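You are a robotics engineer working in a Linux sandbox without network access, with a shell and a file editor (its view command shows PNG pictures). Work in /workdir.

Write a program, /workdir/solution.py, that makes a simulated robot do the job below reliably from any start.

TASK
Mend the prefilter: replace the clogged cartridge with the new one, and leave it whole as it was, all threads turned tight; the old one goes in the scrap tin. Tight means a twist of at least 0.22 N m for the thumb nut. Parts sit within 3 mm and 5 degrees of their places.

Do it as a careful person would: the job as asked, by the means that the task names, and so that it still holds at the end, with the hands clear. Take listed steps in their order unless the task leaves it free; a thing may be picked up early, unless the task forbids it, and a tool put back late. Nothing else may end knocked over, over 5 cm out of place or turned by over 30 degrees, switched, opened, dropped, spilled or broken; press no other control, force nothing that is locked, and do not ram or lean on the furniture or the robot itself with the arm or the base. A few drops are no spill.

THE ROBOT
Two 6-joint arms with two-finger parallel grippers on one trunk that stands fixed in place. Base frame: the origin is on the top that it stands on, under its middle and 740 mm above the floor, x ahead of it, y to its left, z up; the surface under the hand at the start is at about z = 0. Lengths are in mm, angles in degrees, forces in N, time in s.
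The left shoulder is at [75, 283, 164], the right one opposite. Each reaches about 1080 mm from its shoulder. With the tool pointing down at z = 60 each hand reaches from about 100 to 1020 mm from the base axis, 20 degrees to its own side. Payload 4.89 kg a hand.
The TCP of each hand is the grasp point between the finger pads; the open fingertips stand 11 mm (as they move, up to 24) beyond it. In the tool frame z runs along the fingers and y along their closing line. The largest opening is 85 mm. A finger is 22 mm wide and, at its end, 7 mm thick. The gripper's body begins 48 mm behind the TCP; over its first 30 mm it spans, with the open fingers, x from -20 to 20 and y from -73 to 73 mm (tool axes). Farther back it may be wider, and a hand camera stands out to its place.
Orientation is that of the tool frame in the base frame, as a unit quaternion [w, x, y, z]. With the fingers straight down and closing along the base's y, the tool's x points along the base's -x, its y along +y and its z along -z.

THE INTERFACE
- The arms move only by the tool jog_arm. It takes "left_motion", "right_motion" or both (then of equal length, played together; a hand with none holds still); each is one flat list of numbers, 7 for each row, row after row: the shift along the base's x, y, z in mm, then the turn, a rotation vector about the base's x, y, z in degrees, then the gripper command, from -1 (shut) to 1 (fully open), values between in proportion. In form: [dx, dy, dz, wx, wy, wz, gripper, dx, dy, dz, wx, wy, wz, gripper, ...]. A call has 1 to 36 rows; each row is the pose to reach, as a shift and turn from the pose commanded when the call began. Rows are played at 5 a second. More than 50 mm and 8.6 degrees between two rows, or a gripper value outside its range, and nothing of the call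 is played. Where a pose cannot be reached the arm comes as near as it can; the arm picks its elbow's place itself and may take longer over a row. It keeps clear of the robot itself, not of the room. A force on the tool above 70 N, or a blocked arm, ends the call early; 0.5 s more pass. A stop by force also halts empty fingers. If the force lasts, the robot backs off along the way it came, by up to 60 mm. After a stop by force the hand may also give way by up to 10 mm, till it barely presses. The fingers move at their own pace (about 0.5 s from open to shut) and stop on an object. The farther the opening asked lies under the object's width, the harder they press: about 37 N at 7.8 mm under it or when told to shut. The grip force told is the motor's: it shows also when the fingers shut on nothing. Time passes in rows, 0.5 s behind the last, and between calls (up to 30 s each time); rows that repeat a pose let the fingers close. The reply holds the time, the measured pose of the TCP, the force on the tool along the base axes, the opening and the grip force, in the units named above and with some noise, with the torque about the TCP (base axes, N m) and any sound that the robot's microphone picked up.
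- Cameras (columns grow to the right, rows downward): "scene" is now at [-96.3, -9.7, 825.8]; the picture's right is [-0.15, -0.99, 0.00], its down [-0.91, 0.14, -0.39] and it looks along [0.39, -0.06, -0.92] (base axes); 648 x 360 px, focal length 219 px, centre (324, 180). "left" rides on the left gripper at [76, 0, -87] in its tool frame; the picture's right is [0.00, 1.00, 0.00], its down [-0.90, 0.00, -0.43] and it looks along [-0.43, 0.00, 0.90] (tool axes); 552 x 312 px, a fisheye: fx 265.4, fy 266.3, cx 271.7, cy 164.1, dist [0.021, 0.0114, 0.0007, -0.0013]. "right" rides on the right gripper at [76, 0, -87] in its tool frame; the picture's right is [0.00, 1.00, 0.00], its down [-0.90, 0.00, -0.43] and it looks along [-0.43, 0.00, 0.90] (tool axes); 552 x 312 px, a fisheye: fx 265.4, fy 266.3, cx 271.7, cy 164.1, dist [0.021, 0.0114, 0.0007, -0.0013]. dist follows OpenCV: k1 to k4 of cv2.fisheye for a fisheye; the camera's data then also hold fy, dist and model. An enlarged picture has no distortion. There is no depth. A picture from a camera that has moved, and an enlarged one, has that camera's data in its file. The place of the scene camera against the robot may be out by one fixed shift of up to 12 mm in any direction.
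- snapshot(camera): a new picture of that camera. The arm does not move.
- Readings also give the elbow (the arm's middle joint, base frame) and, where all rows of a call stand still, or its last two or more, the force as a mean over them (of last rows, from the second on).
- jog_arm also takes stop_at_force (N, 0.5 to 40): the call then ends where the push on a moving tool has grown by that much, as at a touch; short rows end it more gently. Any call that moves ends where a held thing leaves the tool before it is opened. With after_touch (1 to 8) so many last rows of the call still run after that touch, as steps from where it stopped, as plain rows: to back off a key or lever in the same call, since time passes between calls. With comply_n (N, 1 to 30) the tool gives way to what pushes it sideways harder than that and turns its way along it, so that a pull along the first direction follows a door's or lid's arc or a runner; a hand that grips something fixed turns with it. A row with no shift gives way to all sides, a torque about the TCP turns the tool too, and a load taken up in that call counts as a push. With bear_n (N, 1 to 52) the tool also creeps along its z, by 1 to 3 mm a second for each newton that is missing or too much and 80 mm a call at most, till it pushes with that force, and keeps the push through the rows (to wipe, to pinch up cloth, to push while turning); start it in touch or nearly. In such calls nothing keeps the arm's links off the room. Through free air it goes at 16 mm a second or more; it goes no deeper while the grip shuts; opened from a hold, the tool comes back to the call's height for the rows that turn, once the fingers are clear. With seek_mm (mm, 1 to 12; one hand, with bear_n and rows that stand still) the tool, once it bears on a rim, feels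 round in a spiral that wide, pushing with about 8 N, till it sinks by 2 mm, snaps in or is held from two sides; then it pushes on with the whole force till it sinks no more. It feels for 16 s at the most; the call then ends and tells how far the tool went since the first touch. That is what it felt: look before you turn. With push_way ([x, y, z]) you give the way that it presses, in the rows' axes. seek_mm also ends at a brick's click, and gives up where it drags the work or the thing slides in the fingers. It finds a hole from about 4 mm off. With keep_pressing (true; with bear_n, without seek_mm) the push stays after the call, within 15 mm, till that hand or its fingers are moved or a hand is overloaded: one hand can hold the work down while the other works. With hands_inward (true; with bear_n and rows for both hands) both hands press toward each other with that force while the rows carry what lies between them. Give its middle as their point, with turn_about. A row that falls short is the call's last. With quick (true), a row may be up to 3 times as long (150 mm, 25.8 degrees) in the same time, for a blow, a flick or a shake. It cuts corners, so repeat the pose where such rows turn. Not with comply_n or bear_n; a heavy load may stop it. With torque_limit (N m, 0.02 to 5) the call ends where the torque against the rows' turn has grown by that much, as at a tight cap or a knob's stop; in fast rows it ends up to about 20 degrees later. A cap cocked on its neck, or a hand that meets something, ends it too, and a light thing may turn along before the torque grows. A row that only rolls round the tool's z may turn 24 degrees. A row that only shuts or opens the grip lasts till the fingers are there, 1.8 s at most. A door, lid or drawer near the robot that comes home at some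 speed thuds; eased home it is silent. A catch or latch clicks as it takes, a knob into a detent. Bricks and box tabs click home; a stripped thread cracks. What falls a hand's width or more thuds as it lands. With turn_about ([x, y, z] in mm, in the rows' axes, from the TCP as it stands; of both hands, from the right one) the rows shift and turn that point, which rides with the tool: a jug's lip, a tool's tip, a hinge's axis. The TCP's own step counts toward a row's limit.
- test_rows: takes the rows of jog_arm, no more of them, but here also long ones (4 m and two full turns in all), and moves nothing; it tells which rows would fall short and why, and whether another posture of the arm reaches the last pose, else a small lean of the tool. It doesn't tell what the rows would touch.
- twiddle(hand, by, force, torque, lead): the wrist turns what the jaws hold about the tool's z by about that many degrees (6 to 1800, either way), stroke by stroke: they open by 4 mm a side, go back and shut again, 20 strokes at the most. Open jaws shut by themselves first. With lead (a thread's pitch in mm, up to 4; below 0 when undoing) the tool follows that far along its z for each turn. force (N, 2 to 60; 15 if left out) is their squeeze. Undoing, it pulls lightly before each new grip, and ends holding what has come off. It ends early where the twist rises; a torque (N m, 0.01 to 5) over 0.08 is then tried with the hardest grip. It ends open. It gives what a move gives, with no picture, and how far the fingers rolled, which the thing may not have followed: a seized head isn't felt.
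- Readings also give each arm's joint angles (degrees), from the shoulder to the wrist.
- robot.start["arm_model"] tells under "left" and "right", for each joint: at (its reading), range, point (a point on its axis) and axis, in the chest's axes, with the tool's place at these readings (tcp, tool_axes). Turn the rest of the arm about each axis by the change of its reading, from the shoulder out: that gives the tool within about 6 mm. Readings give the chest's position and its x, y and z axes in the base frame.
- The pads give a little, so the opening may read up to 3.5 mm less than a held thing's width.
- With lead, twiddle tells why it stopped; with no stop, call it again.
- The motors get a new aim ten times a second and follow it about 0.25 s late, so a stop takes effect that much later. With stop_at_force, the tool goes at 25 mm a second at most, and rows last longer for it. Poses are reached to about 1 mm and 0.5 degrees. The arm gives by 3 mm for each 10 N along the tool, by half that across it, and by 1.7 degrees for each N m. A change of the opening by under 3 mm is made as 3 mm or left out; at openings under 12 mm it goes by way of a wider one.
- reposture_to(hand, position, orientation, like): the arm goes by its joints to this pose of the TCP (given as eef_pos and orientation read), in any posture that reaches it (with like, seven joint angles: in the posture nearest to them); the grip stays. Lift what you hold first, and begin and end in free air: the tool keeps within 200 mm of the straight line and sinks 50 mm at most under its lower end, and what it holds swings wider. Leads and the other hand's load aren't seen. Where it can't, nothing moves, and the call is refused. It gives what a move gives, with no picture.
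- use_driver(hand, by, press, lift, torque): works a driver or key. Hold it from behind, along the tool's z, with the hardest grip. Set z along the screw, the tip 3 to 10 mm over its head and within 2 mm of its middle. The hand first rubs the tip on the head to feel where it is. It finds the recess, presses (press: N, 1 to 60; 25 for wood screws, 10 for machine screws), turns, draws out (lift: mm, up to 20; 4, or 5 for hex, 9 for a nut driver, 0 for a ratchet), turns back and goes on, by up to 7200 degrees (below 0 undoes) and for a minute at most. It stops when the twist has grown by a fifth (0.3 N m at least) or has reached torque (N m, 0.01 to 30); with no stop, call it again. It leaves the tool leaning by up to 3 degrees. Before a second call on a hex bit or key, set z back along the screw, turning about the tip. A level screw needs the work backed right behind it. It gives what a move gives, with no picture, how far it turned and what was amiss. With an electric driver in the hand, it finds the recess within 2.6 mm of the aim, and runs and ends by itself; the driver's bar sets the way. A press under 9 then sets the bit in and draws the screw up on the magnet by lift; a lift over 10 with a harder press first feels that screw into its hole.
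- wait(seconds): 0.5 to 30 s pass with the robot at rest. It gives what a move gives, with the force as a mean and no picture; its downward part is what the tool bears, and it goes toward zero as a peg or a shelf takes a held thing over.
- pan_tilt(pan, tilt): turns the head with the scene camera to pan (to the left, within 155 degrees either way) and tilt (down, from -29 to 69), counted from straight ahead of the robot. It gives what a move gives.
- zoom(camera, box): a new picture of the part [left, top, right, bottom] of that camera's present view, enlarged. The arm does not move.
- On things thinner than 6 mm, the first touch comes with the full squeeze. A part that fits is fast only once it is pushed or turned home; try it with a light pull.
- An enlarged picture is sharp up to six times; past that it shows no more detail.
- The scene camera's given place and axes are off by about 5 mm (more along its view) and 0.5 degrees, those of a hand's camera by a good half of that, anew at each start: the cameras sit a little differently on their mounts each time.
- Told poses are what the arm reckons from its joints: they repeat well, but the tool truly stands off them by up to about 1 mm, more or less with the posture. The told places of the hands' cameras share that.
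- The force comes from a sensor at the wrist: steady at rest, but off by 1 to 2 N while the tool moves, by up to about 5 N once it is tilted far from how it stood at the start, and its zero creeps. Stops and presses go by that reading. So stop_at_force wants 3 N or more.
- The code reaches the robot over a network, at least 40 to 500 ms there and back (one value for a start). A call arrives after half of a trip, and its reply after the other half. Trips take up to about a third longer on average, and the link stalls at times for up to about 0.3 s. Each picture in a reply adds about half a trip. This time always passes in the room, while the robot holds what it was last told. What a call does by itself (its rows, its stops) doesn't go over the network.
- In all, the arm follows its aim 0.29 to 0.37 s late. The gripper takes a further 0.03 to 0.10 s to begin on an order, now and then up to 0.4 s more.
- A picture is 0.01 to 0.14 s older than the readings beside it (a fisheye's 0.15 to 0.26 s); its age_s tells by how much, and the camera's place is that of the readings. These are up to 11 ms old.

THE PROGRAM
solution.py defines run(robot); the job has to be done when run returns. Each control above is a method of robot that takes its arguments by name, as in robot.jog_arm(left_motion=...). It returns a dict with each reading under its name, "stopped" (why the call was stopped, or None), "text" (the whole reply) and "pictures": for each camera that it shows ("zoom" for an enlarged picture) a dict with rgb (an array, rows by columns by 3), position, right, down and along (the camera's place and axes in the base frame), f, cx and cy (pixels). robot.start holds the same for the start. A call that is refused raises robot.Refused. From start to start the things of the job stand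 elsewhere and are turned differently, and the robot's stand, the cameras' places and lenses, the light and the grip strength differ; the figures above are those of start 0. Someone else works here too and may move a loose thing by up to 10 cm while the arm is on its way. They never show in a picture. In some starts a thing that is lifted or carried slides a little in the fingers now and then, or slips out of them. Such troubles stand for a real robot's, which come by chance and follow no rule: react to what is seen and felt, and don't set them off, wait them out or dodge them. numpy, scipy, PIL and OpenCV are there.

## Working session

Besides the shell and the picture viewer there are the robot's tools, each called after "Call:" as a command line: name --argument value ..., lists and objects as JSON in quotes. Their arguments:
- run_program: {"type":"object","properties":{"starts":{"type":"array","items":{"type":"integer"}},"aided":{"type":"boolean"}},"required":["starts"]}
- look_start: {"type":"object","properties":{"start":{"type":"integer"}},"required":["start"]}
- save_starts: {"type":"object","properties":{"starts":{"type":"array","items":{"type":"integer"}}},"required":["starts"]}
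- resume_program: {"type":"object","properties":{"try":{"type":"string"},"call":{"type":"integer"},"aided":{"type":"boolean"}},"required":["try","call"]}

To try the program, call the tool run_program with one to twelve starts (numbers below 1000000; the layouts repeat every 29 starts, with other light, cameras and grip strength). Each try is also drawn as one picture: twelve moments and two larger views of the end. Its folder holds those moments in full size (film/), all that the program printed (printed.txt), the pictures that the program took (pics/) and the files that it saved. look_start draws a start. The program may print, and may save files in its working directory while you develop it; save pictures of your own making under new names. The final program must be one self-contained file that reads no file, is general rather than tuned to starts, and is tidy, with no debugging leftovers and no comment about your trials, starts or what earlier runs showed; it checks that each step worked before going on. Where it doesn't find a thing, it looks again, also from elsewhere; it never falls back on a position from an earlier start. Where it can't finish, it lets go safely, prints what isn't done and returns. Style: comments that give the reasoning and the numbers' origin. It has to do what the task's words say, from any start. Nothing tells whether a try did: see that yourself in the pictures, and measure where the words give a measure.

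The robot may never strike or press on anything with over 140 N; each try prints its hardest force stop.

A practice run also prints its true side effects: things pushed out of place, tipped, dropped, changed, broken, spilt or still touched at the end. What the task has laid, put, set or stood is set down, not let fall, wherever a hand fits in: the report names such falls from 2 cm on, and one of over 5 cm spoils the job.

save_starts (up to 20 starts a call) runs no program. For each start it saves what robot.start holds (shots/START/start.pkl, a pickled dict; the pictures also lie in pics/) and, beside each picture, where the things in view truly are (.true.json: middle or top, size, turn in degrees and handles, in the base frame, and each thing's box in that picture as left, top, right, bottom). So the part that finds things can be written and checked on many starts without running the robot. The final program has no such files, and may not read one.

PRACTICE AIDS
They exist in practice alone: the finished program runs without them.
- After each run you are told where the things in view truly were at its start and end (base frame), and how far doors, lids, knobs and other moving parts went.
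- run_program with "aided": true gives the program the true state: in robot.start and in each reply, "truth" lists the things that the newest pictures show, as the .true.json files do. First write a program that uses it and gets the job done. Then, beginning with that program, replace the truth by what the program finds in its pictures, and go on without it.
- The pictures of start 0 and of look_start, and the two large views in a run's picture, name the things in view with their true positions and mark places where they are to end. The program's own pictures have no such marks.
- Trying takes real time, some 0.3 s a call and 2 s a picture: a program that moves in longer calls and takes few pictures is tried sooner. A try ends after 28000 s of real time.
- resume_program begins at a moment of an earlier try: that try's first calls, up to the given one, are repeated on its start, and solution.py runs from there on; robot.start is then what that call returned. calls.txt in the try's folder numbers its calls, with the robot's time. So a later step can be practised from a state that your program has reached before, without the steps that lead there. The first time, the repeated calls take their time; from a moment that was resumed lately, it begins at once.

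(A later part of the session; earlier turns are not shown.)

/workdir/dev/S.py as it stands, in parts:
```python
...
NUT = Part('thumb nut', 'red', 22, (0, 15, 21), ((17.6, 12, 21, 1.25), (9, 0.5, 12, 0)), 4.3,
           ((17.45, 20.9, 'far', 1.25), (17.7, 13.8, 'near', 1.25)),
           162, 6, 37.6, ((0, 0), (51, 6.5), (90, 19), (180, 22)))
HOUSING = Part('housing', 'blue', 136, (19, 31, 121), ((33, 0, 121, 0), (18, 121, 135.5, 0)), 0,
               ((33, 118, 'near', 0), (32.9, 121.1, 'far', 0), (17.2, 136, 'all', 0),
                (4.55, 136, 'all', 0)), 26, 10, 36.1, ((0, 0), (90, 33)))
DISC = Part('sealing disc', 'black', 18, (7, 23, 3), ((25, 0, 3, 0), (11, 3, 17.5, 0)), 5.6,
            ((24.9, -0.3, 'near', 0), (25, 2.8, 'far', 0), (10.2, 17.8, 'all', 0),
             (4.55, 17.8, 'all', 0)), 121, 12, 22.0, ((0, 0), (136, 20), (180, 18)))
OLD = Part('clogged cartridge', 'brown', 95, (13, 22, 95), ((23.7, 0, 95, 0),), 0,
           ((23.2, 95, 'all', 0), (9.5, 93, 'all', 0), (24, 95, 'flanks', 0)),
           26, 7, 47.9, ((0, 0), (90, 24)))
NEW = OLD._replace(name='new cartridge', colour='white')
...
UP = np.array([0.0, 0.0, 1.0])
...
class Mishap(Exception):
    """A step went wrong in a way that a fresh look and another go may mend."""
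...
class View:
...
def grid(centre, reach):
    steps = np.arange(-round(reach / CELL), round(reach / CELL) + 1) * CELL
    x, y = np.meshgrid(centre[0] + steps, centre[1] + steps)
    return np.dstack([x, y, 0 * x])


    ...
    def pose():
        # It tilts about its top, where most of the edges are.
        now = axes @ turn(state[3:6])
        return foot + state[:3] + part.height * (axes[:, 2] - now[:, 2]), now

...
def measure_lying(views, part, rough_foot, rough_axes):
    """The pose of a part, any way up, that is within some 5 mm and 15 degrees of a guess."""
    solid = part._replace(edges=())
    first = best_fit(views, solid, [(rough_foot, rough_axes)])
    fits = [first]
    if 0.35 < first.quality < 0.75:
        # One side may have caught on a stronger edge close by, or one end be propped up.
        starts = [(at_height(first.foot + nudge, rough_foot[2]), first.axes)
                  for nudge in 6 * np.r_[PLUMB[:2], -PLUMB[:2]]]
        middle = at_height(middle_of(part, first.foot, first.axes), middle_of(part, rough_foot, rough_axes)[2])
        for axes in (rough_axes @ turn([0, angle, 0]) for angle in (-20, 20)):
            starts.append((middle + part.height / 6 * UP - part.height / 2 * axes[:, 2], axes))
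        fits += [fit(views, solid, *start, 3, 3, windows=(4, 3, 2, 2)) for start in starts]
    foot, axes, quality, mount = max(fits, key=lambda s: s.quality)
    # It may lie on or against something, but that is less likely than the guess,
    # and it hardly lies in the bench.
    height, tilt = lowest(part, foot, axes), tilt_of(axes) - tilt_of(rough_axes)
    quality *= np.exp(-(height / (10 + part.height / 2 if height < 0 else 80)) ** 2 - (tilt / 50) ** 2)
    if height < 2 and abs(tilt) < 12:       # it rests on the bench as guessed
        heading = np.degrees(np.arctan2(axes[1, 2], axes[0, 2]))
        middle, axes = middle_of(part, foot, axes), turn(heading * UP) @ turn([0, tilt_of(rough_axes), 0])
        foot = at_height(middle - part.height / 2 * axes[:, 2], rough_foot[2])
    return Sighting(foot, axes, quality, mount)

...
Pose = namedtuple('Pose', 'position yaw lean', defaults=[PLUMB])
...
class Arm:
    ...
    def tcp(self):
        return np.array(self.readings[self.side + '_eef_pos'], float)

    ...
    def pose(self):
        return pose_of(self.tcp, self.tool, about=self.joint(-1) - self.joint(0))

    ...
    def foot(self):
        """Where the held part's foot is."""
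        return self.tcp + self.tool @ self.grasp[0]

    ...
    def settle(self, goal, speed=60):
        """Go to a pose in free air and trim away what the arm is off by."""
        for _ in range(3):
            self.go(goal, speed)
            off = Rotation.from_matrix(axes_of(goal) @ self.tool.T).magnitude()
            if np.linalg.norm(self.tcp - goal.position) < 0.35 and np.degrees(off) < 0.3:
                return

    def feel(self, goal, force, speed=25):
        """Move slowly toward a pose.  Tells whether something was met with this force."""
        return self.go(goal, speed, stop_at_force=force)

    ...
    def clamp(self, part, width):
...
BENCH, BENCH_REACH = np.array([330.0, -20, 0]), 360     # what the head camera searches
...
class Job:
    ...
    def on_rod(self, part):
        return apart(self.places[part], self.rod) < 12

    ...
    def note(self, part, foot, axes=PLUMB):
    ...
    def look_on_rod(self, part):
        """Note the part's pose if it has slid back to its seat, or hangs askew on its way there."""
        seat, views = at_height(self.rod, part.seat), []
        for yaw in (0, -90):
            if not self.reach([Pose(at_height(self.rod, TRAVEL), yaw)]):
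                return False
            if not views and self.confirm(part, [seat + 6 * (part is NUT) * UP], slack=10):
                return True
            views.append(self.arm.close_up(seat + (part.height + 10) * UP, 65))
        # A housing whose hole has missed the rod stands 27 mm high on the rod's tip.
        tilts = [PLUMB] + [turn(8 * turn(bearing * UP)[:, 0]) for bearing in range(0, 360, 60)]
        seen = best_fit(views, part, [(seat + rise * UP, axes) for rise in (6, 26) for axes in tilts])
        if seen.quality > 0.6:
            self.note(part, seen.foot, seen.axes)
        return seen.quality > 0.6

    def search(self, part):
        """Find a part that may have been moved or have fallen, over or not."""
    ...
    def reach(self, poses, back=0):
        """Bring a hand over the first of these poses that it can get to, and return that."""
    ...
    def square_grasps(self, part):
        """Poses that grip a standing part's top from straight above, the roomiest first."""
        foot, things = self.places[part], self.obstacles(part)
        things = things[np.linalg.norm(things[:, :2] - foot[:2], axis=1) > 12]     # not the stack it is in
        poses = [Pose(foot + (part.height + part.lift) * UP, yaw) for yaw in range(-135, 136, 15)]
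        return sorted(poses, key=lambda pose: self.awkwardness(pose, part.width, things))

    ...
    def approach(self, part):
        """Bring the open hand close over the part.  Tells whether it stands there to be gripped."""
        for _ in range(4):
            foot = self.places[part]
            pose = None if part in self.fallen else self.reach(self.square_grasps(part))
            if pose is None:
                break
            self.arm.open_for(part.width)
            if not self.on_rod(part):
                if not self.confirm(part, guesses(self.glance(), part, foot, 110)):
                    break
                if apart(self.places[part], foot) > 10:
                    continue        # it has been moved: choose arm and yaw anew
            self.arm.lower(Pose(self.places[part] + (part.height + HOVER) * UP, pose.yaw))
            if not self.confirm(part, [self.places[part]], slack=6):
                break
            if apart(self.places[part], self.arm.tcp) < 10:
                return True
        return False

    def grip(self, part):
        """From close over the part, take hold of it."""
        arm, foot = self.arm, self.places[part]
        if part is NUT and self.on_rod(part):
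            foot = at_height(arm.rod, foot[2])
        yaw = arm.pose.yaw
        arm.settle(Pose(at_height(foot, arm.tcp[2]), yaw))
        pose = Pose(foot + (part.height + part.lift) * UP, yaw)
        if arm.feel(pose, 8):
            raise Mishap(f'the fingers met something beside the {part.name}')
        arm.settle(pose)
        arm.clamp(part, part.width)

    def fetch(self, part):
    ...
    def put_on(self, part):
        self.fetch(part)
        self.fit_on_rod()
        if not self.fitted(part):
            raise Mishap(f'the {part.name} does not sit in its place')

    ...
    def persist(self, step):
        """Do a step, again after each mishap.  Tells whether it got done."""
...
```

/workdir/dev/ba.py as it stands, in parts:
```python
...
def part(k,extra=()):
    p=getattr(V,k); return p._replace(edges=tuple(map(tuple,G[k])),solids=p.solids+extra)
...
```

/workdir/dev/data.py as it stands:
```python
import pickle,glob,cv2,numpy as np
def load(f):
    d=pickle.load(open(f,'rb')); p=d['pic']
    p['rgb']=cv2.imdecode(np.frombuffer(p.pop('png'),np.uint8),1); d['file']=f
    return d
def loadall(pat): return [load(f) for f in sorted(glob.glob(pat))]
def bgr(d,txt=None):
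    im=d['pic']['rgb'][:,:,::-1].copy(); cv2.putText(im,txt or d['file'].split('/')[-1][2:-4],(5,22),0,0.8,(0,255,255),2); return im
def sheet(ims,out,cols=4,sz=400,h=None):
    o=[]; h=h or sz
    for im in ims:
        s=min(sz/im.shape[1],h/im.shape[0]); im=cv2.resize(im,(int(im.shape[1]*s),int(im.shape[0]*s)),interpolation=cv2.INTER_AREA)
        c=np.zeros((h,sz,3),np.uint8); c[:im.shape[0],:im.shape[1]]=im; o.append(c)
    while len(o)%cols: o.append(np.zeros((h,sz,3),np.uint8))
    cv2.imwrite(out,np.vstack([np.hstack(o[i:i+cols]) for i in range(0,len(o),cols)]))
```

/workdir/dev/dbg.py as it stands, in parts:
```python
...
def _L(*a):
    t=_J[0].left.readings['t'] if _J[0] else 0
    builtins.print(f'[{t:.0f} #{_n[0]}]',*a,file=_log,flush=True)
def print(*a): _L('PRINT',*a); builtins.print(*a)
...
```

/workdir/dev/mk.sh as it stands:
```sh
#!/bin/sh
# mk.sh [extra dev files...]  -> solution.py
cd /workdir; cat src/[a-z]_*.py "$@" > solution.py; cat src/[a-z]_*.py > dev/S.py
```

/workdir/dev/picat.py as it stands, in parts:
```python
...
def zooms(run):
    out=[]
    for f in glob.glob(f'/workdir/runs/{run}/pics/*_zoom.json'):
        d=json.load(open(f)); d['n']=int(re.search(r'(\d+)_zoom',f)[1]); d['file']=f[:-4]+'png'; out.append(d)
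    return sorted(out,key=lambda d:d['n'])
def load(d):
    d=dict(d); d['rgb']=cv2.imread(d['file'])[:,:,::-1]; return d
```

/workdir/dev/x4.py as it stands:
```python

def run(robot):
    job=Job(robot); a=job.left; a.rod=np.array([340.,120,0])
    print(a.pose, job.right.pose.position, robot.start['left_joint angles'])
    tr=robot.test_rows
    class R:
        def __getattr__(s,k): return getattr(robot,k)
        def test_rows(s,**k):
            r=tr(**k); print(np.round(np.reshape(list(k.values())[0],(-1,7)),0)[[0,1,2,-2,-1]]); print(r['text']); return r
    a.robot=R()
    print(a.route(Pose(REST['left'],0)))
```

View /workdir/runs/032_start150/film.png

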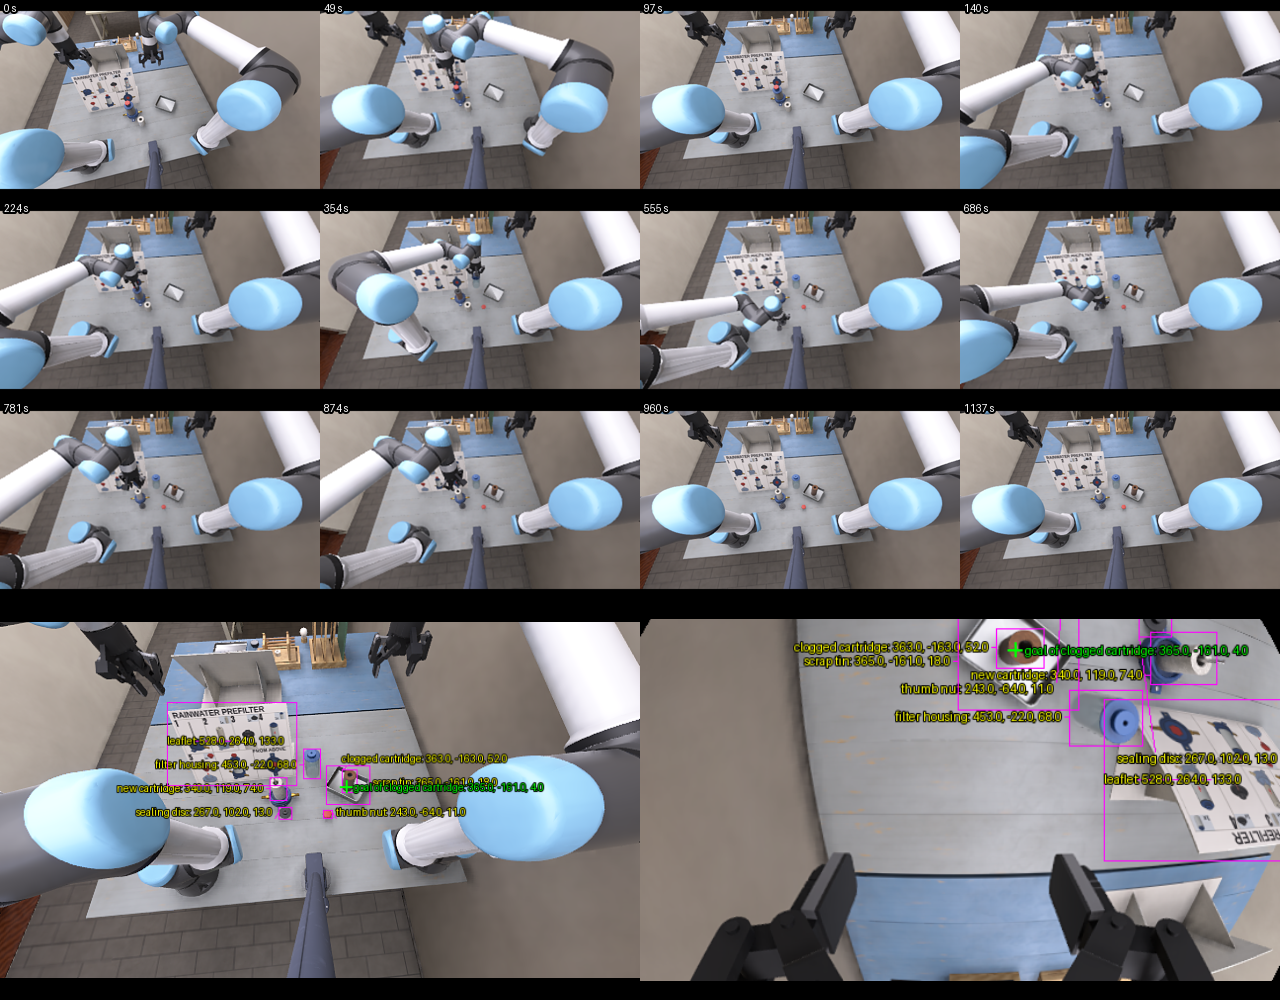

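```bash
cd /workdir && sed -n '/\[638 #317\]/,/\[712 #34/p' runs/032_start150/log.txt | sed 's/  */ /g' | cut -c1-220 | head -50; cat dev/picat.py
```

```text
[638 #317] identified True | [266.9 100.6 9. ] t0 q0.77 | [254.5 95.1 13.5] t136 q0.33 | [269. 101.3 9. ] t180 q0.32 ([267.0, 102.0, 13.0], -2.0, 170.0, 11)
[645 #318] reach left P([266.9 100.6 30. ] yaw 15 lean 0) 0 of 19
[647 #319] reach left P([266.9 100.6 30. ] yaw 15 lean 0) 0 of 19
[648 #321] tin [ 360. -161. 0.] 56 0.74
[648 #322] inspect sealing disc exp [265.4 99.1 0. ] -> [264.8 99.2 5.4] dtilt 0.0 q 0.68 ([267.0, 102.0, 13.0], -2.0, 170.0, 11)
[660 #325] inspect sealing disc exp [264.8 99.2 0. ] -> [266.2 100.4 4.2] dtilt 0.0 q 0.55 ([267.0, 102.0, 13.0], -2.0, 170.0, 11)
[660 #325] grip left sealing disc
[667 #329] stop {'stop_at_force': 8} [266.6 99.9 37.8] yaw 15.5 [-0.4, 0.8, 1.6] 
[667 #329] PRINT Mishap: the fingers met something beside the sealing disc.
[667 #329] free_hand left
[670 #330] put_on left sealing disc
[673 #331] reach left P([266.2 100.4 30. ] yaw -15 lean 0) 3 of 19
[674 #333] tin [ 360. -158. 0.] 56 0.32
[674 #334] inspect sealing disc exp [264.7 101.9 0. ] -> [265.3 99.6 3.1] dtilt 0.0 q 0.68 ([267.0, 102.0, 13.0], -2.0, 170.0, 11)
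[686 #337] inspect sealing disc exp [265.3 99.6 0. ] -> NONE ([267.0, 102.0, 13.0], -2.0, 170.0, 11)
[686 #337] search left sealing disc
[693 #341] identify left sealing disc [268.5 100. 9. ]
[706 #342] reach left P([268.5 100. 310. ] yaw 0 lean 0) 0 of 15
[710 #344] reach left P([268.5 100. 310. ] yaw -90 lean 0) 0 of 12
[710 #345] identified True | [266.8 100.6 9. ] t0 q0.77 | [268. 100. 13.5] t136 q0.43 | [266.7 112.2 13.5] t136 q0.40 ([267.0, 102.0, 13.0], -2.0, 170.0, 11)
[717 #346] reach left P([266.8 100.6 30. ] yaw -15 lean 0) 3 of 19
[718 #347] reach left P([266.8 100.6 30. ] yaw -15 lean 0) 3 of 19
[720 #349] tin [ 358.5 -158. 0. ] 56 0.31
[720 #350] inspect sealing disc exp [265.3 100.6 0. ] -> [265.6 99.4 3.2] dtilt 0.0 q 0.67 ([267.0, 102.0, 13.0], -2.0, 170.0, 11)
[732 #353] inspect sealing disc exp [265.6 99.4 0. ] -> NONE ([267.0, 102.0, 13.0], -2.0, 170.0, 11)
[732 #353] search left sealing disc
[739 #357] identify left sealing disc [268.5 100. 9. ]
[751 #358] reach left P([268.5 100. 310. ] yaw 0 lean 0) 0 of 15
[756 #360] reach left P([268.5 100. 310. ] yaw -90 lean 0) 0 of 12
[756 #361] identified True | [267. 100.4 9. ] t0 q0.76 | [266.8 112.5 13.5] t136 q0.43 | [262.8 91.2 17.5] t132 q0.32 ([267.0, 102.0, 13.0], -2.0, 170.0, 11)
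[762 #362] reach left P([267. 100.4 30. ] yaw -15 lean 0) 3 of 19
[764 #363] reach left P([267. 100.4 30. ] yaw -15 lean 0) 3 of 19
[765 #365] tin [ 360. -158. 0.] 56 0.32
[765 #366] inspect sealing disc exp [264. 101.9 0. ] -> [265.4 99.7 4.3] dtilt 0.0 q 0.66 ([267.0, 102.0, 13.0], -2.0, 170.0, 11)
[777 #369] inspect sealing disc exp [265.4 99.7 0. ] -> NONE ([267.0, 102.0, 13.0], -2.0, 170.0, 11)
[777 #369] search left sealing disc
[784 #373] identify left sealing disc [268.5 100. 9. ]
[796 #374] reach left P([268.5 100. 310. ] yaw 0 lean 0) 0 of 15
[801 #376] reach left P([268.5 100. 310. ] yaw -90 lean 0) 0 of 12
[801 #377] identified True | [267. 100.7 9. ] t0 q0.78 | [255.5 94.3 13.5] t136 q0.33 | [259. 108.5 13.5] t136 q0.33 ([267.0, 102.0, 13.0], -2.0, 170.0, 11)
[806 #378] reach left P([267. 100.7 30. ] yaw -15 lean 0) 3 of 19
[808 #379] reach left P([267. 100.7 30. ] yaw -15 lean 0) 3 of 19
[810 #381] tin [ 358.5 -158. 0. ] 56 0.32
[810 #382] inspect sealing disc exp [264. 102.2 0. ] -> [265.4 99.6 4.5] dtilt 0.0 q 0.66 ([267.0, 102.0, 13.0], -2.0, 170.0, 11)
[821 #385] inspect sealing disc exp [265.4 99.6 0. ] -> NONE ([267.0, 102.0, 13.0], -2.0, 170.0, 11)
[821 #385] search left sealing disc
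[829 #389] identify left sealing disc [268.5 100. 9. ]
[842 #390] reach left P([268.5 100. 310. ] yaw 0 lean 0) 0 of 15
[846 #392] reach left P([268.5 100. 310. ] yaw -90 lean 0) 0 of 12
[846 #393] identified True | [267.1 100.6 9. ] t0 q0.77 | [266.8 112.7 13.5] t136 q0.43 | [255.7 94. 13.5] t136 q0.33 ([267.0, 102.0, 13.0], -2.0, 170.0, 11)
import json,glob,re,numpy as np,cv2
def zooms(run):
    out=[]
    for f in glob.glob(f'/workdir/runs/{run}/pics/*_zoom.json'):
        d=json.load(open(f)); d['n']=int(re.search(r'(\d+)_zoom',f)[1]); d['file']=f[:-4]+'png'; out.append(d)
    return sorted(out,key=lambda d:d['n'])
def load(d):
    d=dict(d); d['rgb']=cv2.imread(d['file'])[:,:,::-1]; return d
```

```bash
cd /workdir && python3 - <<'E'
from dev.picat import *
z=zooms('032_start150')
print(list(z[0].keys()))
sel=[d for d in z if 355<d['n']<440]
print([(d['n'],np.round(d['position']).tolist()) for d in sel])
E
grep -E "stop  |stop \{|stop +\{" runs/032_start150/log.txt | tail -4 | cut -c1-200; sed -n 322,331p runs/032_start150/calls.txt | cut -c1-200
```

```text
['position', 'right', 'down', 'along', 'f', 'cx', 'cy', 'age_s', 'n', 'file']
[(359, [265.0, 120.0, 398.0]), (360, [264.0, 120.0, 398.0]), (363, [339.0, 197.0, 398.0]), (370, [263.0, 120.0, 259.0]), (374, [263.0, 121.0, 397.0]), (375, [263.0, 121.0, 397.0]), (378, [340.0, 197.0, 398.0]), (382, [-92.0, -6.0, 829.0]), (385, [327.0, 138.0, 399.0]), (388, [403.0, 214.0, 398.0]), (391, [191.0, 102.0, 397.0]), (394, [268.0, 177.0, 398.0]), (402, [192.0, 82.0, 396.0]), (405, [191.0, 80.0, 151.0]), (415, [192.0, 122.0, 398.0]), (419, [192.0, 121.0, 151.0]), (424, [-92.0, -6.0, 829.0]), (427, [192.0, 101.0, 398.0]), (430, [269.0, 178.0, 398.0]), (437, [192.0, 122.0, 398.0])]
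[527 #267]    stop  {'stop_at_force': 8} [341.  118.8 128.5] yaw 0.2 [0.1, 0.7, 1.5] ([340.0, 119.0, 74.0], 26.0, 0.0, 0)
[667 #329]    stop  {'stop_at_force': 8} [266.6  99.9  37.8] yaw 15.5 [-0.4, 0.8, 1.6] 
[1057 #468]    stop  {'stop_at_force': 8} [264.7  99.   32.7] yaw -135.0 [0.5, 0.1, 1.5] 
[1130 #496]    stop  {'stop_at_force': 8} [266.2 100.3  34.8] yaw -45.0 [-0.6, 0.4, 1.3] 
322 587.6 s jog_arm
323 589.2 s jog_arm
324 591.2 s jog_arm
325 594.5 s jog_arm
326 594.8 s zoom
327 595.7 s test_rows
328 597.9 s jog_arm
329 599.3 s jog_arm
330 599.7 s zoom
331 600.5 s zoom
```

```bash
cd /workdir && python3 - <<'E'
import cv2,numpy as np
ims=[cv2.resize(cv2.imread(f'runs/032_start150/pics/{n}_zoom.png'),(480,480)) for n in (391,394,405,419,359,363)]
cv2.imwrite('/tmp/m.png',np.vstack([np.hstack(ims[:3]),np.hstack(ims[3:])]))
E
```

```text
(no output)
```

View /tmp/m.png

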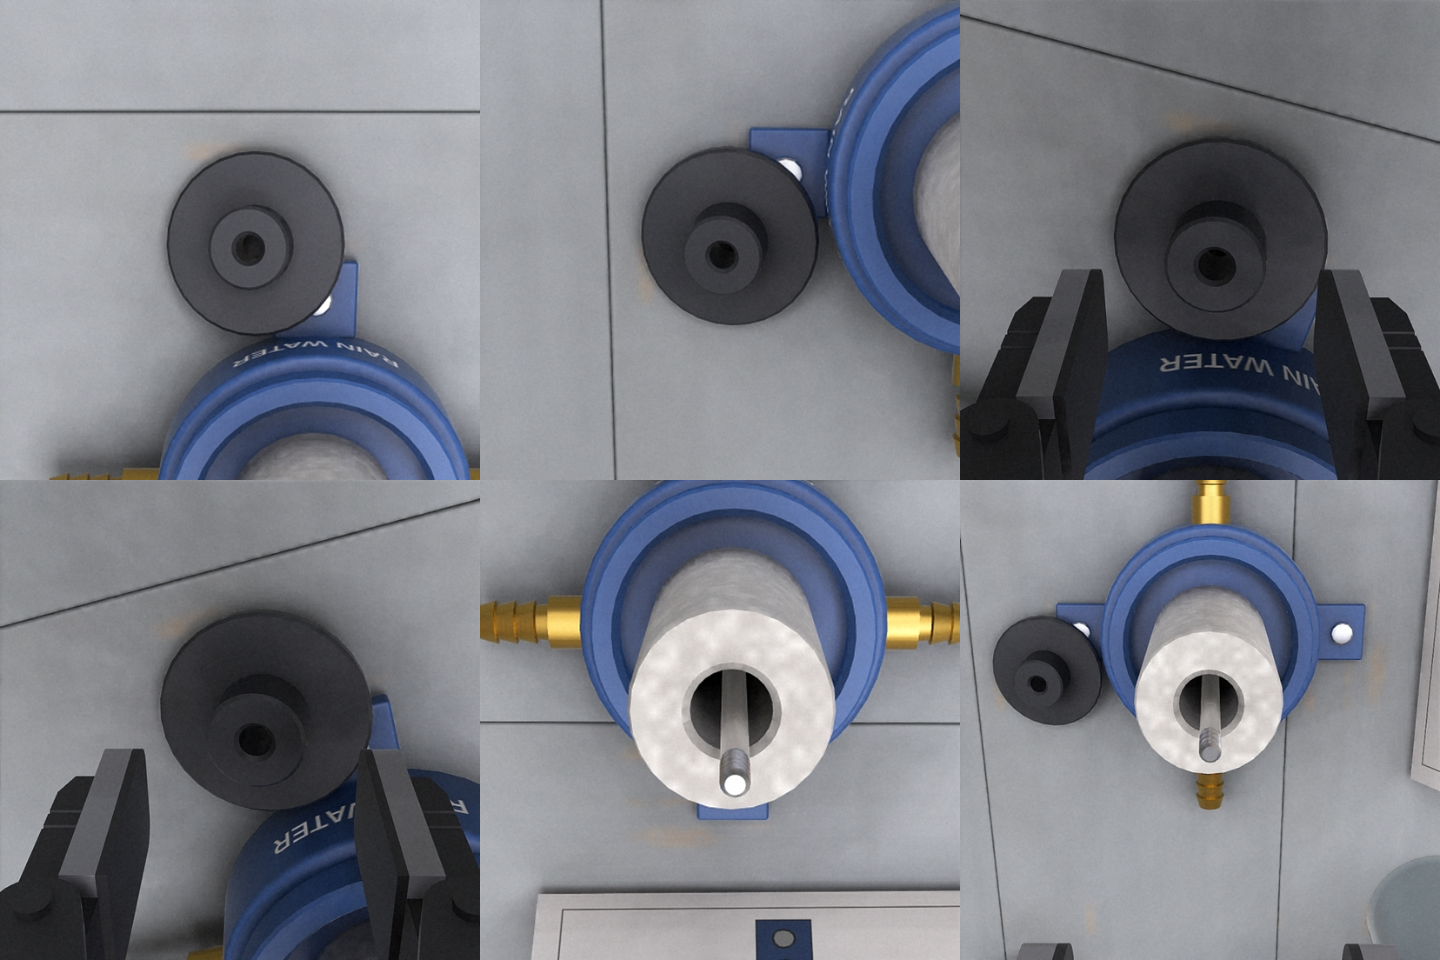

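```bash
cd /workdir
grep -E "   rod |set_down|tin \[" runs/032_start150/log.txt | head -12 | cut -c1-200; awk '$2>569 && $2<576' runs/032_start150/calls.txt; cat dev/vd.py | head -40; ls runs/023_* -d; ls runs/023_start0 | head -20
```

```text
[46 #29]    rod [340.5 119.9   0. ] mount [ 78.1   0.6 -92.1  -0.    0.2  -0.2]
[90 #53]    rod [340.  119.1   0. ] mount [ 75.7   0.8 -90.3   0.3   0.1   0.4]
[97 #61]    tin [ 363. -164.    0.] 56 0.97
[269 #141]    tin [ 346.5 -155.     0. ] 56 0.38
[269 #141] set_down left [243. -65.   0.] 0
[343 #179]    tin [ 363. -161.    0.] 56 0.79
[343 #180] set_down left [453. -23.   0.] 0
[392 #203]    tin [285. -92.   0.] 0 0.19
[392 #205] set_down left [138. 103.   0.] 0
[419 #216]    tin [ 363. -164.    0.] 56 0.97
[454 #232]    tin [ 361.5 -162.5    0. ] 56 0.76
[454 #232] set_down left [ 363. -164.    4.] 0
311 570.6 s jog_arm
312 572.4 s jog_arm
313 574.2 s jog_arm
314 574.6 s test_rows
import sys; sys.path.insert(0,'/workdir/dev')
from data import *
from scipy.spatial.transform import Rotation
import S as V
np.set_printoptions(precision=2,suppress=True,linewidth=200)
NAMES={'thumb nut':V.NUT,'filter housing':V.HOUSING,'sealing disc':V.DISC,'clogged cartridge':V.OLD,'new cartridge':V.NEW}
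def mkview(d,err=np.array([76.,0,-87,0,0,0])):
    if 'scene' in d['tag']: return V.View(d['pic'])
    w,x,y,z=d['quat']; return V.View(d['pic'],(np.array(d['pos']),Rotation.from_quat([x,y,z,w]).as_matrix(),d['w']),err)
def foot(d,n):
    t=d['truth'][n]; return np.array([*t['centre'][:2],t['foot_top_z'][0]])
def draw(view,part,s,txt='',window=1):
    im=cv2.resize(view.picture['rgb'][:,:,::-1],None,fx=2,fy=2,interpolation=cv2.INTER_CUBIC)
    ex=s.mount-view.mount; m=V.match(view,part,s.foot,s.axes,ex,window)
    if m:
        uv=view.project(s.foot+m[0]@s.axes.T,ex)
        e=((uv-m[1])*m[2]).sum(1)
        for p,w,ee in zip(uv,m[3],e): cv2.circle(im,tuple(int(round((c*2+.5)*8)) for c in p),20,(0,255,0) if w>.4 and abs(ee)<.45 else (0,255,255) if w>.4 else (255,0,255),-1,cv2.LINE_AA,3)
    cv2.putText(im,txt,(5,35),0,1.1,(0,255,255),2); return im
runs/023_start0
runs/023_start1
runs/023_start10
runs/023_start19
runs/023_start2
runs/023_start20
runs/023_start3
runs/023_start4
runs/023_start5
runs/023_start8
calls.txt
d_000_scene_ref.pkl
d_001_scene_all.pkl
d_002_wide_thumbnut.pkl
d_003_far_thumbnut.pkl
d_004_near_thumbnut.pkl
d_005_wide_housing.pkl
d_006_far_housing.pkl
d_007_near_housing.pkl
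d_008_wide_sealingdisc.pkl
d_009_far_sealingdisc.pkl
d_010_near_sealingdisc.pkl
d_011_wide_cloggedcartridge.pkl
d_012_far_cloggedcartridge.pkl
d_013_near_cloggedcartridge.pkl
d_014_wide_newcartridge.pkl
d_015_far_newcartridge.pkl
d_016_near_newcartridge.pkl
film
film.png
```

```bash
cd /workdir && python3 - <<'E'
from dev.sub import *
sub(B,"""    if height < 2 and abs(tilt) < 12:       # it rests on the bench as guessed
""","""    if height < 2 and abs(tilt) < 7:        # it rests on the bench as guessed
""")
sub(D,"""        if seen.quality > 0.6:
            self.note(part, seen.foot, seen.axes)
        return seen.quality > 0.6
""","""        # What shows under its seat is the part that it sits on.
        found = seen.quality > 0.6 and seen.foot[2] > part.seat - 5
        if found:
            self.note(part, seen.foot, seen.axes)
        return found
""")
sub(D,"""        for _ in range(4):
            if self.approach(part):
                return self.grip(part)
            self.search(part)
            if part in self.fallen or not self.reach(self.square_grasps(part)):
""","""        for attempt in range(5):
            if self.approach(part):
                return self.grip(part)
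            self.search(part)
            # What is found again and again but never stands square is propped up on something.
            propped = attempt > 1 and not self.on_rod(part)
            if part in self.fallen or propped or not self.reach(self.square_grasps(part)):
""")
sub(D,"""        if arm.feel(pose, 8):
            raise Mishap(f'the fingers met something beside the {part.name}')
        arm.settle(pose)
        arm.clamp(part, part.width)
""","""        if not arm.feel(pose, 8):
            arm.settle(pose)
        elif arm.tcp[2] > pose.position[2] + 6:     # up to there, the pads still get a hold
            raise Mishap(f'the fingers met something beside the {part.name}')
        arm.clamp(part, part.width)
        arm.grasp = (foot - arm.tcp) @ arm.tool * UP, -UP
""")
E
cat >> dev/dbg.py <<'E'
import pickle
class _Rb:
    def __init__(s,r): s.r=r; s.n=0; s.start=r.start; s.Refused=r.Refused
    def __getattr__(s,k):
        f=getattr(s.r,k)
        def g(**a): s.n+=1; return f(**a)
        return g
_run0=run
def run(robot): _run0(_Rb(robot))
def _save(job):
    arm=lambda a:{k:v for k,v in vars(a).items() if k not in('robot','readings','first_view')}
    def enc(x):
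        if isinstance(x,Part): return ('PART',x.name)
        if isinstance(x,Pose): return ('POSE',tuple(x))
        if isinstance(x,dict): return {enc(k):enc(v) for k,v in x.items()}
        if isinstance(x,list): return [enc(v) for v in x]
        return x
    st=enc({'job':{k:v for k,v in vars(job).items() if k not in('robot','left','right','arm','cells')},'left':arm(job.left),'right':arm(job.right),'arm':job.arm.side})
    pickle.dump(st,open(f'state_{job.robot.n}.pkl','wb')); _L('SAVED',job.robot.n)
_fh=Job.free_hand
def _fh2(self): _save(self); return _fh(self)
Job.free_hand=_fh2
E
cat > dev/x4.py <<'E'

# ---- dev: resume from a saved state (_STATE, _STEPS from config)
def _load(robot):
    job=Job(robot); _J[0]=job; P={p.name:p for p in (NUT,HOUSING,DISC,OLD,NEW)}
    def dec(x):
        if isinstance(x,tuple) and len(x)==2 and isinstance(x[0],str): return P[x[1]] if x[0]=='PART' else Pose(*x[1])
        if isinstance(x,dict): return {dec(k):dec(v) for k,v in x.items()}
        if isinstance(x,list): return [dec(v) for v in x]
        return x
    st=dec(_STATE if isinstance(_STATE,dict) else pickle.load(open(_STATE,'rb')))
    vars(job).update(st['job']); vars(job.left).update(st['left']); vars(job.right).update(st['right']); job.arm=getattr(job,st['arm'])
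    return job
def run(robot):
    job=_load(_Rb(robot)); first=[1]
    for s in _STEPS:
        def step():
            if first: first.pop(); raise Mishap('resumed')
            s(job)
        if not job.persist(step): print('FAILED'); break
    job.persist(job.stand_back); print('END')
E
cat > dev/c4.py <<'E'
_a=np.array
_STATE={'arm':'left','left':{'rod':_a([340,119.1,0]),'mount':_a([75.7,.8,-90.3,.3,.1,.4]),'grip':-1,'held':DISC,'width':22,'grasp':(30*UP,-UP)},'right':{'rod':_a([340.5,119.9,0]),'mount':_a([78.1,.6,-92.1,0,.2,-.2])},
 'job':{'rod':_a([340,119.1,0]),'tin':(_a([363.,-163,0]),56),'scrapped':True,'bare':None,'places':{NUT:_a([243.,-65,0]),HOUSING:_a([453.,-23,0]),DISC:_a([138.,103,0]),OLD:_a([363.,-164,4]),NEW:_a([340,119.1,26])}}}
_STATE['job']['bare']=np.where(grid(BENCH,BENCH_REACH)[...,0]<330,80.,0.)
_STEPS=[lambda j:j.put_on(DISC)]
E
grep -n "^_STATE" dev/c4.py >/dev/null; dev/mk.sh dev/dbg.py dev/c4.py dev/x4.py; sed -i 's/isinstance(x,tuple) and len(x)==2 and isinstance(x\[0\],str)/type(x) is tuple and len(x)==2 and isinstance(x[0],str)/' dev/x4.py; dev/mk.sh dev/dbg.py dev/c4.py dev/x4.py
```

```text
(no output)
```

Call:
resume_program --try "032_start150" --call 311 --aided true

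```text
start 150: the program ran to its end; ended at 735 s after 82 calls; force stops 0; side effects: none; picture: runs/033_start150/film.png
truly, at the start (base frame, mm): new cartridge middle [239.0, 55.0, 48.0], turned -1.0 degrees; sealing disc middle [340.0, 120.0, 130.0], turned -90.0 degrees; filter housing middle [340.0, 120.0, 94.0], turned -90.0 degrees; thumb nut middle [340.0, 120.0, 173.0], turned -90.0 degrees; clogged cartridge middle [340.0, 120.0, 74.0], turned -90.0 degrees; scrap top [365.0, -161.0, 4.0], turned -124.0 degrees; leaflet middle [528.0, 264.0, 133.0], turned -89.0 degrees; scrap tin middle [365.0, -161.0, 18.0], turned -124.0 degrees
truly, at the end (base frame, mm): new cartridge middle [340.0, 119.0, 74.0], turned 0.0 degrees; sealing disc middle [339.0, 120.0, 130.0], turned 157.0 degrees; filter housing middle [453.0, -22.0, 68.0], turned -60.0 degrees; thumb nut middle [243.0, -64.0, 11.0], turned -122.0 degrees; clogged cartridge middle [363.0, -163.0, 52.0], turned -89.0 degrees; scrap top [365.0, -161.0, 4.0], turned -124.0 degrees; leaflet middle [528.0, 264.0, 133.0], turned -89.0 degrees; scrap tin middle [365.0, -161.0, 18.0], turned -124.0 degrees
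Mishap: resumed.
END
```

```bash
cd /workdir && sed 's/  */ /g' runs/033_start150/log.txt | cut -c1-200 | head -60
```

```text
[571 #2] PRINT Mishap: resumed.
[571 #2] SAVED 2
[571 #2] free_hand left
[576 #4] search left sealing disc
[576 #4] look_on_rod left sealing disc
[577 #5] reach left P([340. 119.1 310. ] yaw 0 lean 0) 0 of 1
[577 #6] inspect sealing disc exp [340. 119.1 121. ] -> NONE ([267.0, 102.0, 13.0], -2.0, 170.0, 11)
[583 #8] reach left P([340. 119.1 310. ] yaw -90 lean 0) 0 of 1
[583 #9] on rod False [304.7 116.4 0. ] (0.5804741471974528, 4.015859496226173) ([267.0, 102.0, 13.0], -2.0, 170.0, 11)
[588 #12] identify left sealing disc [265.5 103. 9. ]
[599 #13] reach left P([265.5 103. 310. ] yaw 0 lean 0) 0 of 15
[604 #15] reach left P([265.5 103. 310. ] yaw -90 lean 0) 0 of 12
[604 #16] identified True | [267. 100.3 10.4] t9 q0.79 | [269.1 101.1 9. ] t180 q0.39 | [260. 91.7 19.1] t133 q0.36 ([267.0, 102.0, 13.0], -2.0, 170.0, 11)
[604 #16] put_on left sealing disc
[604 #16] search left sealing disc
[610 #19] identify left sealing disc [265.5 103. 9. ]
[621 #20] reach left P([265.5 103. 310. ] yaw 0 lean 0) 0 of 15
[626 #22] reach left P([265.5 103. 310. ] yaw -90 lean 0) 0 of 12
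[626 #23] identified True | [267.1 100.6 9.9] t9 q0.78 | [269.1 101.5 9. ] t180 q0.36 | [255.5 94. 16.1] t135 q0.33 ([267.0, 102.0, 13.0], -2.0, 170.0, 11)
[626 #23] grip_askew left sealing disc
[633 #24] reach left P([266.1 100.3 30.9] yaw 21 lean 0) 0 of 67
[647 #28] stop {'stop_at_force': 10} [267.6 99.9 37.3] yaw 20.7 [-0.4, 0.1, 0.8] 
[647 #28] clamp left sealing disc 22.0
[649 #29] opening 20.3 [0.2, 0.1, 1.6]
[657 #32] reach left P([184.4 82.3 36.3] yaw 0 lean 8) 0 of 30
[657 #33] tin [ 292.5 -326.5 0. ] 0 0.21
[657 #33] set_down left [180. 82. 0.] 0
[657 #33] check_grasp left
[657 #34] inspect sealing disc exp [180.2 81.5 198.3] -> [182.3 81.1 202. ] dtilt 4.6 q 0.81 ([182.0, 82.0, 211.0], 200.0, 157.0, 4)
[657 #34] grasp top [ 1.4 0.3 15. ] [11.6 2.4]
[672 #38] stop {'stop_at_force': 4} [183.9 81.6 32. ] yaw 0.0 [0.1, 0.5, 0.6] ([179.0, 83.0, 9.0], 0.0, 157.0, 0)
[676 #41] inspect sealing disc exp [179.6 82.3 0. ] -> [179.1 82.3 -0.7] dtilt 0.0 q 0.97 ([179.0, 83.0, 9.0], 0.0, 157.0, 0)
[682 #43] reach left P([179.1 82.3 30. ] yaw 0 lean 0) 0 of 19
[684 #45] tin [291. -19. 0.] 0 0.22
[684 #46] inspect sealing disc exp [174.6 80.8 0. ] -> [178.9 81.3 -2. ] dtilt 0.0 q 0.95 ([179.0, 83.0, 9.0], 0.0, 157.0, 0)
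[695 #49] inspect sealing disc exp [178.9 81.3 0. ] -> [179.2 82.1 -0.8] dtilt 0.0 q 0.94 ([179.0, 83.0, 9.0], 0.0, 157.0, 0)
[695 #49] grip left sealing disc
[707 #56] clamp left sealing disc 22.0
[708 #57] opening 20.3 [-0.2, -0.1, 0.6]
[708 #57] fit_on_rod left
[715 #59] check_grasp left
[715 #60] inspect sealing disc exp [340.2 119.7 195.2] -> [341. 119.8 194.4] dtilt 0.6 q 0.95 ([340.0, 120.0, 204.0], 195.0, 157.0, 0)
[715 #60] grasp top [-0.6 0.1 13.8] [ 0.6 -0. ]
[724 #64] stop {'stop_at_force': 8} [339.9 119.1 152.1] yaw 0.0 [0.6, -0.3, 1.9] ([339.0, 120.0, 130.0], 121.0, 157.0, 0)
[728 #67] inspect sealing disc exp [340.5 119.3 120.3] -> [340. 118.7 120. ] dtilt 0.0 q 0.84 ([339.0, 120.0, 130.0], 121.0, 157.0, 0)
[728 #67] SAVED 79
[728 #67] free_hand left
[734 #69] PRINT END
```

```bash
cd /workdir; dev/mk.sh dev/dbg.py
```

```text
(no output)
```

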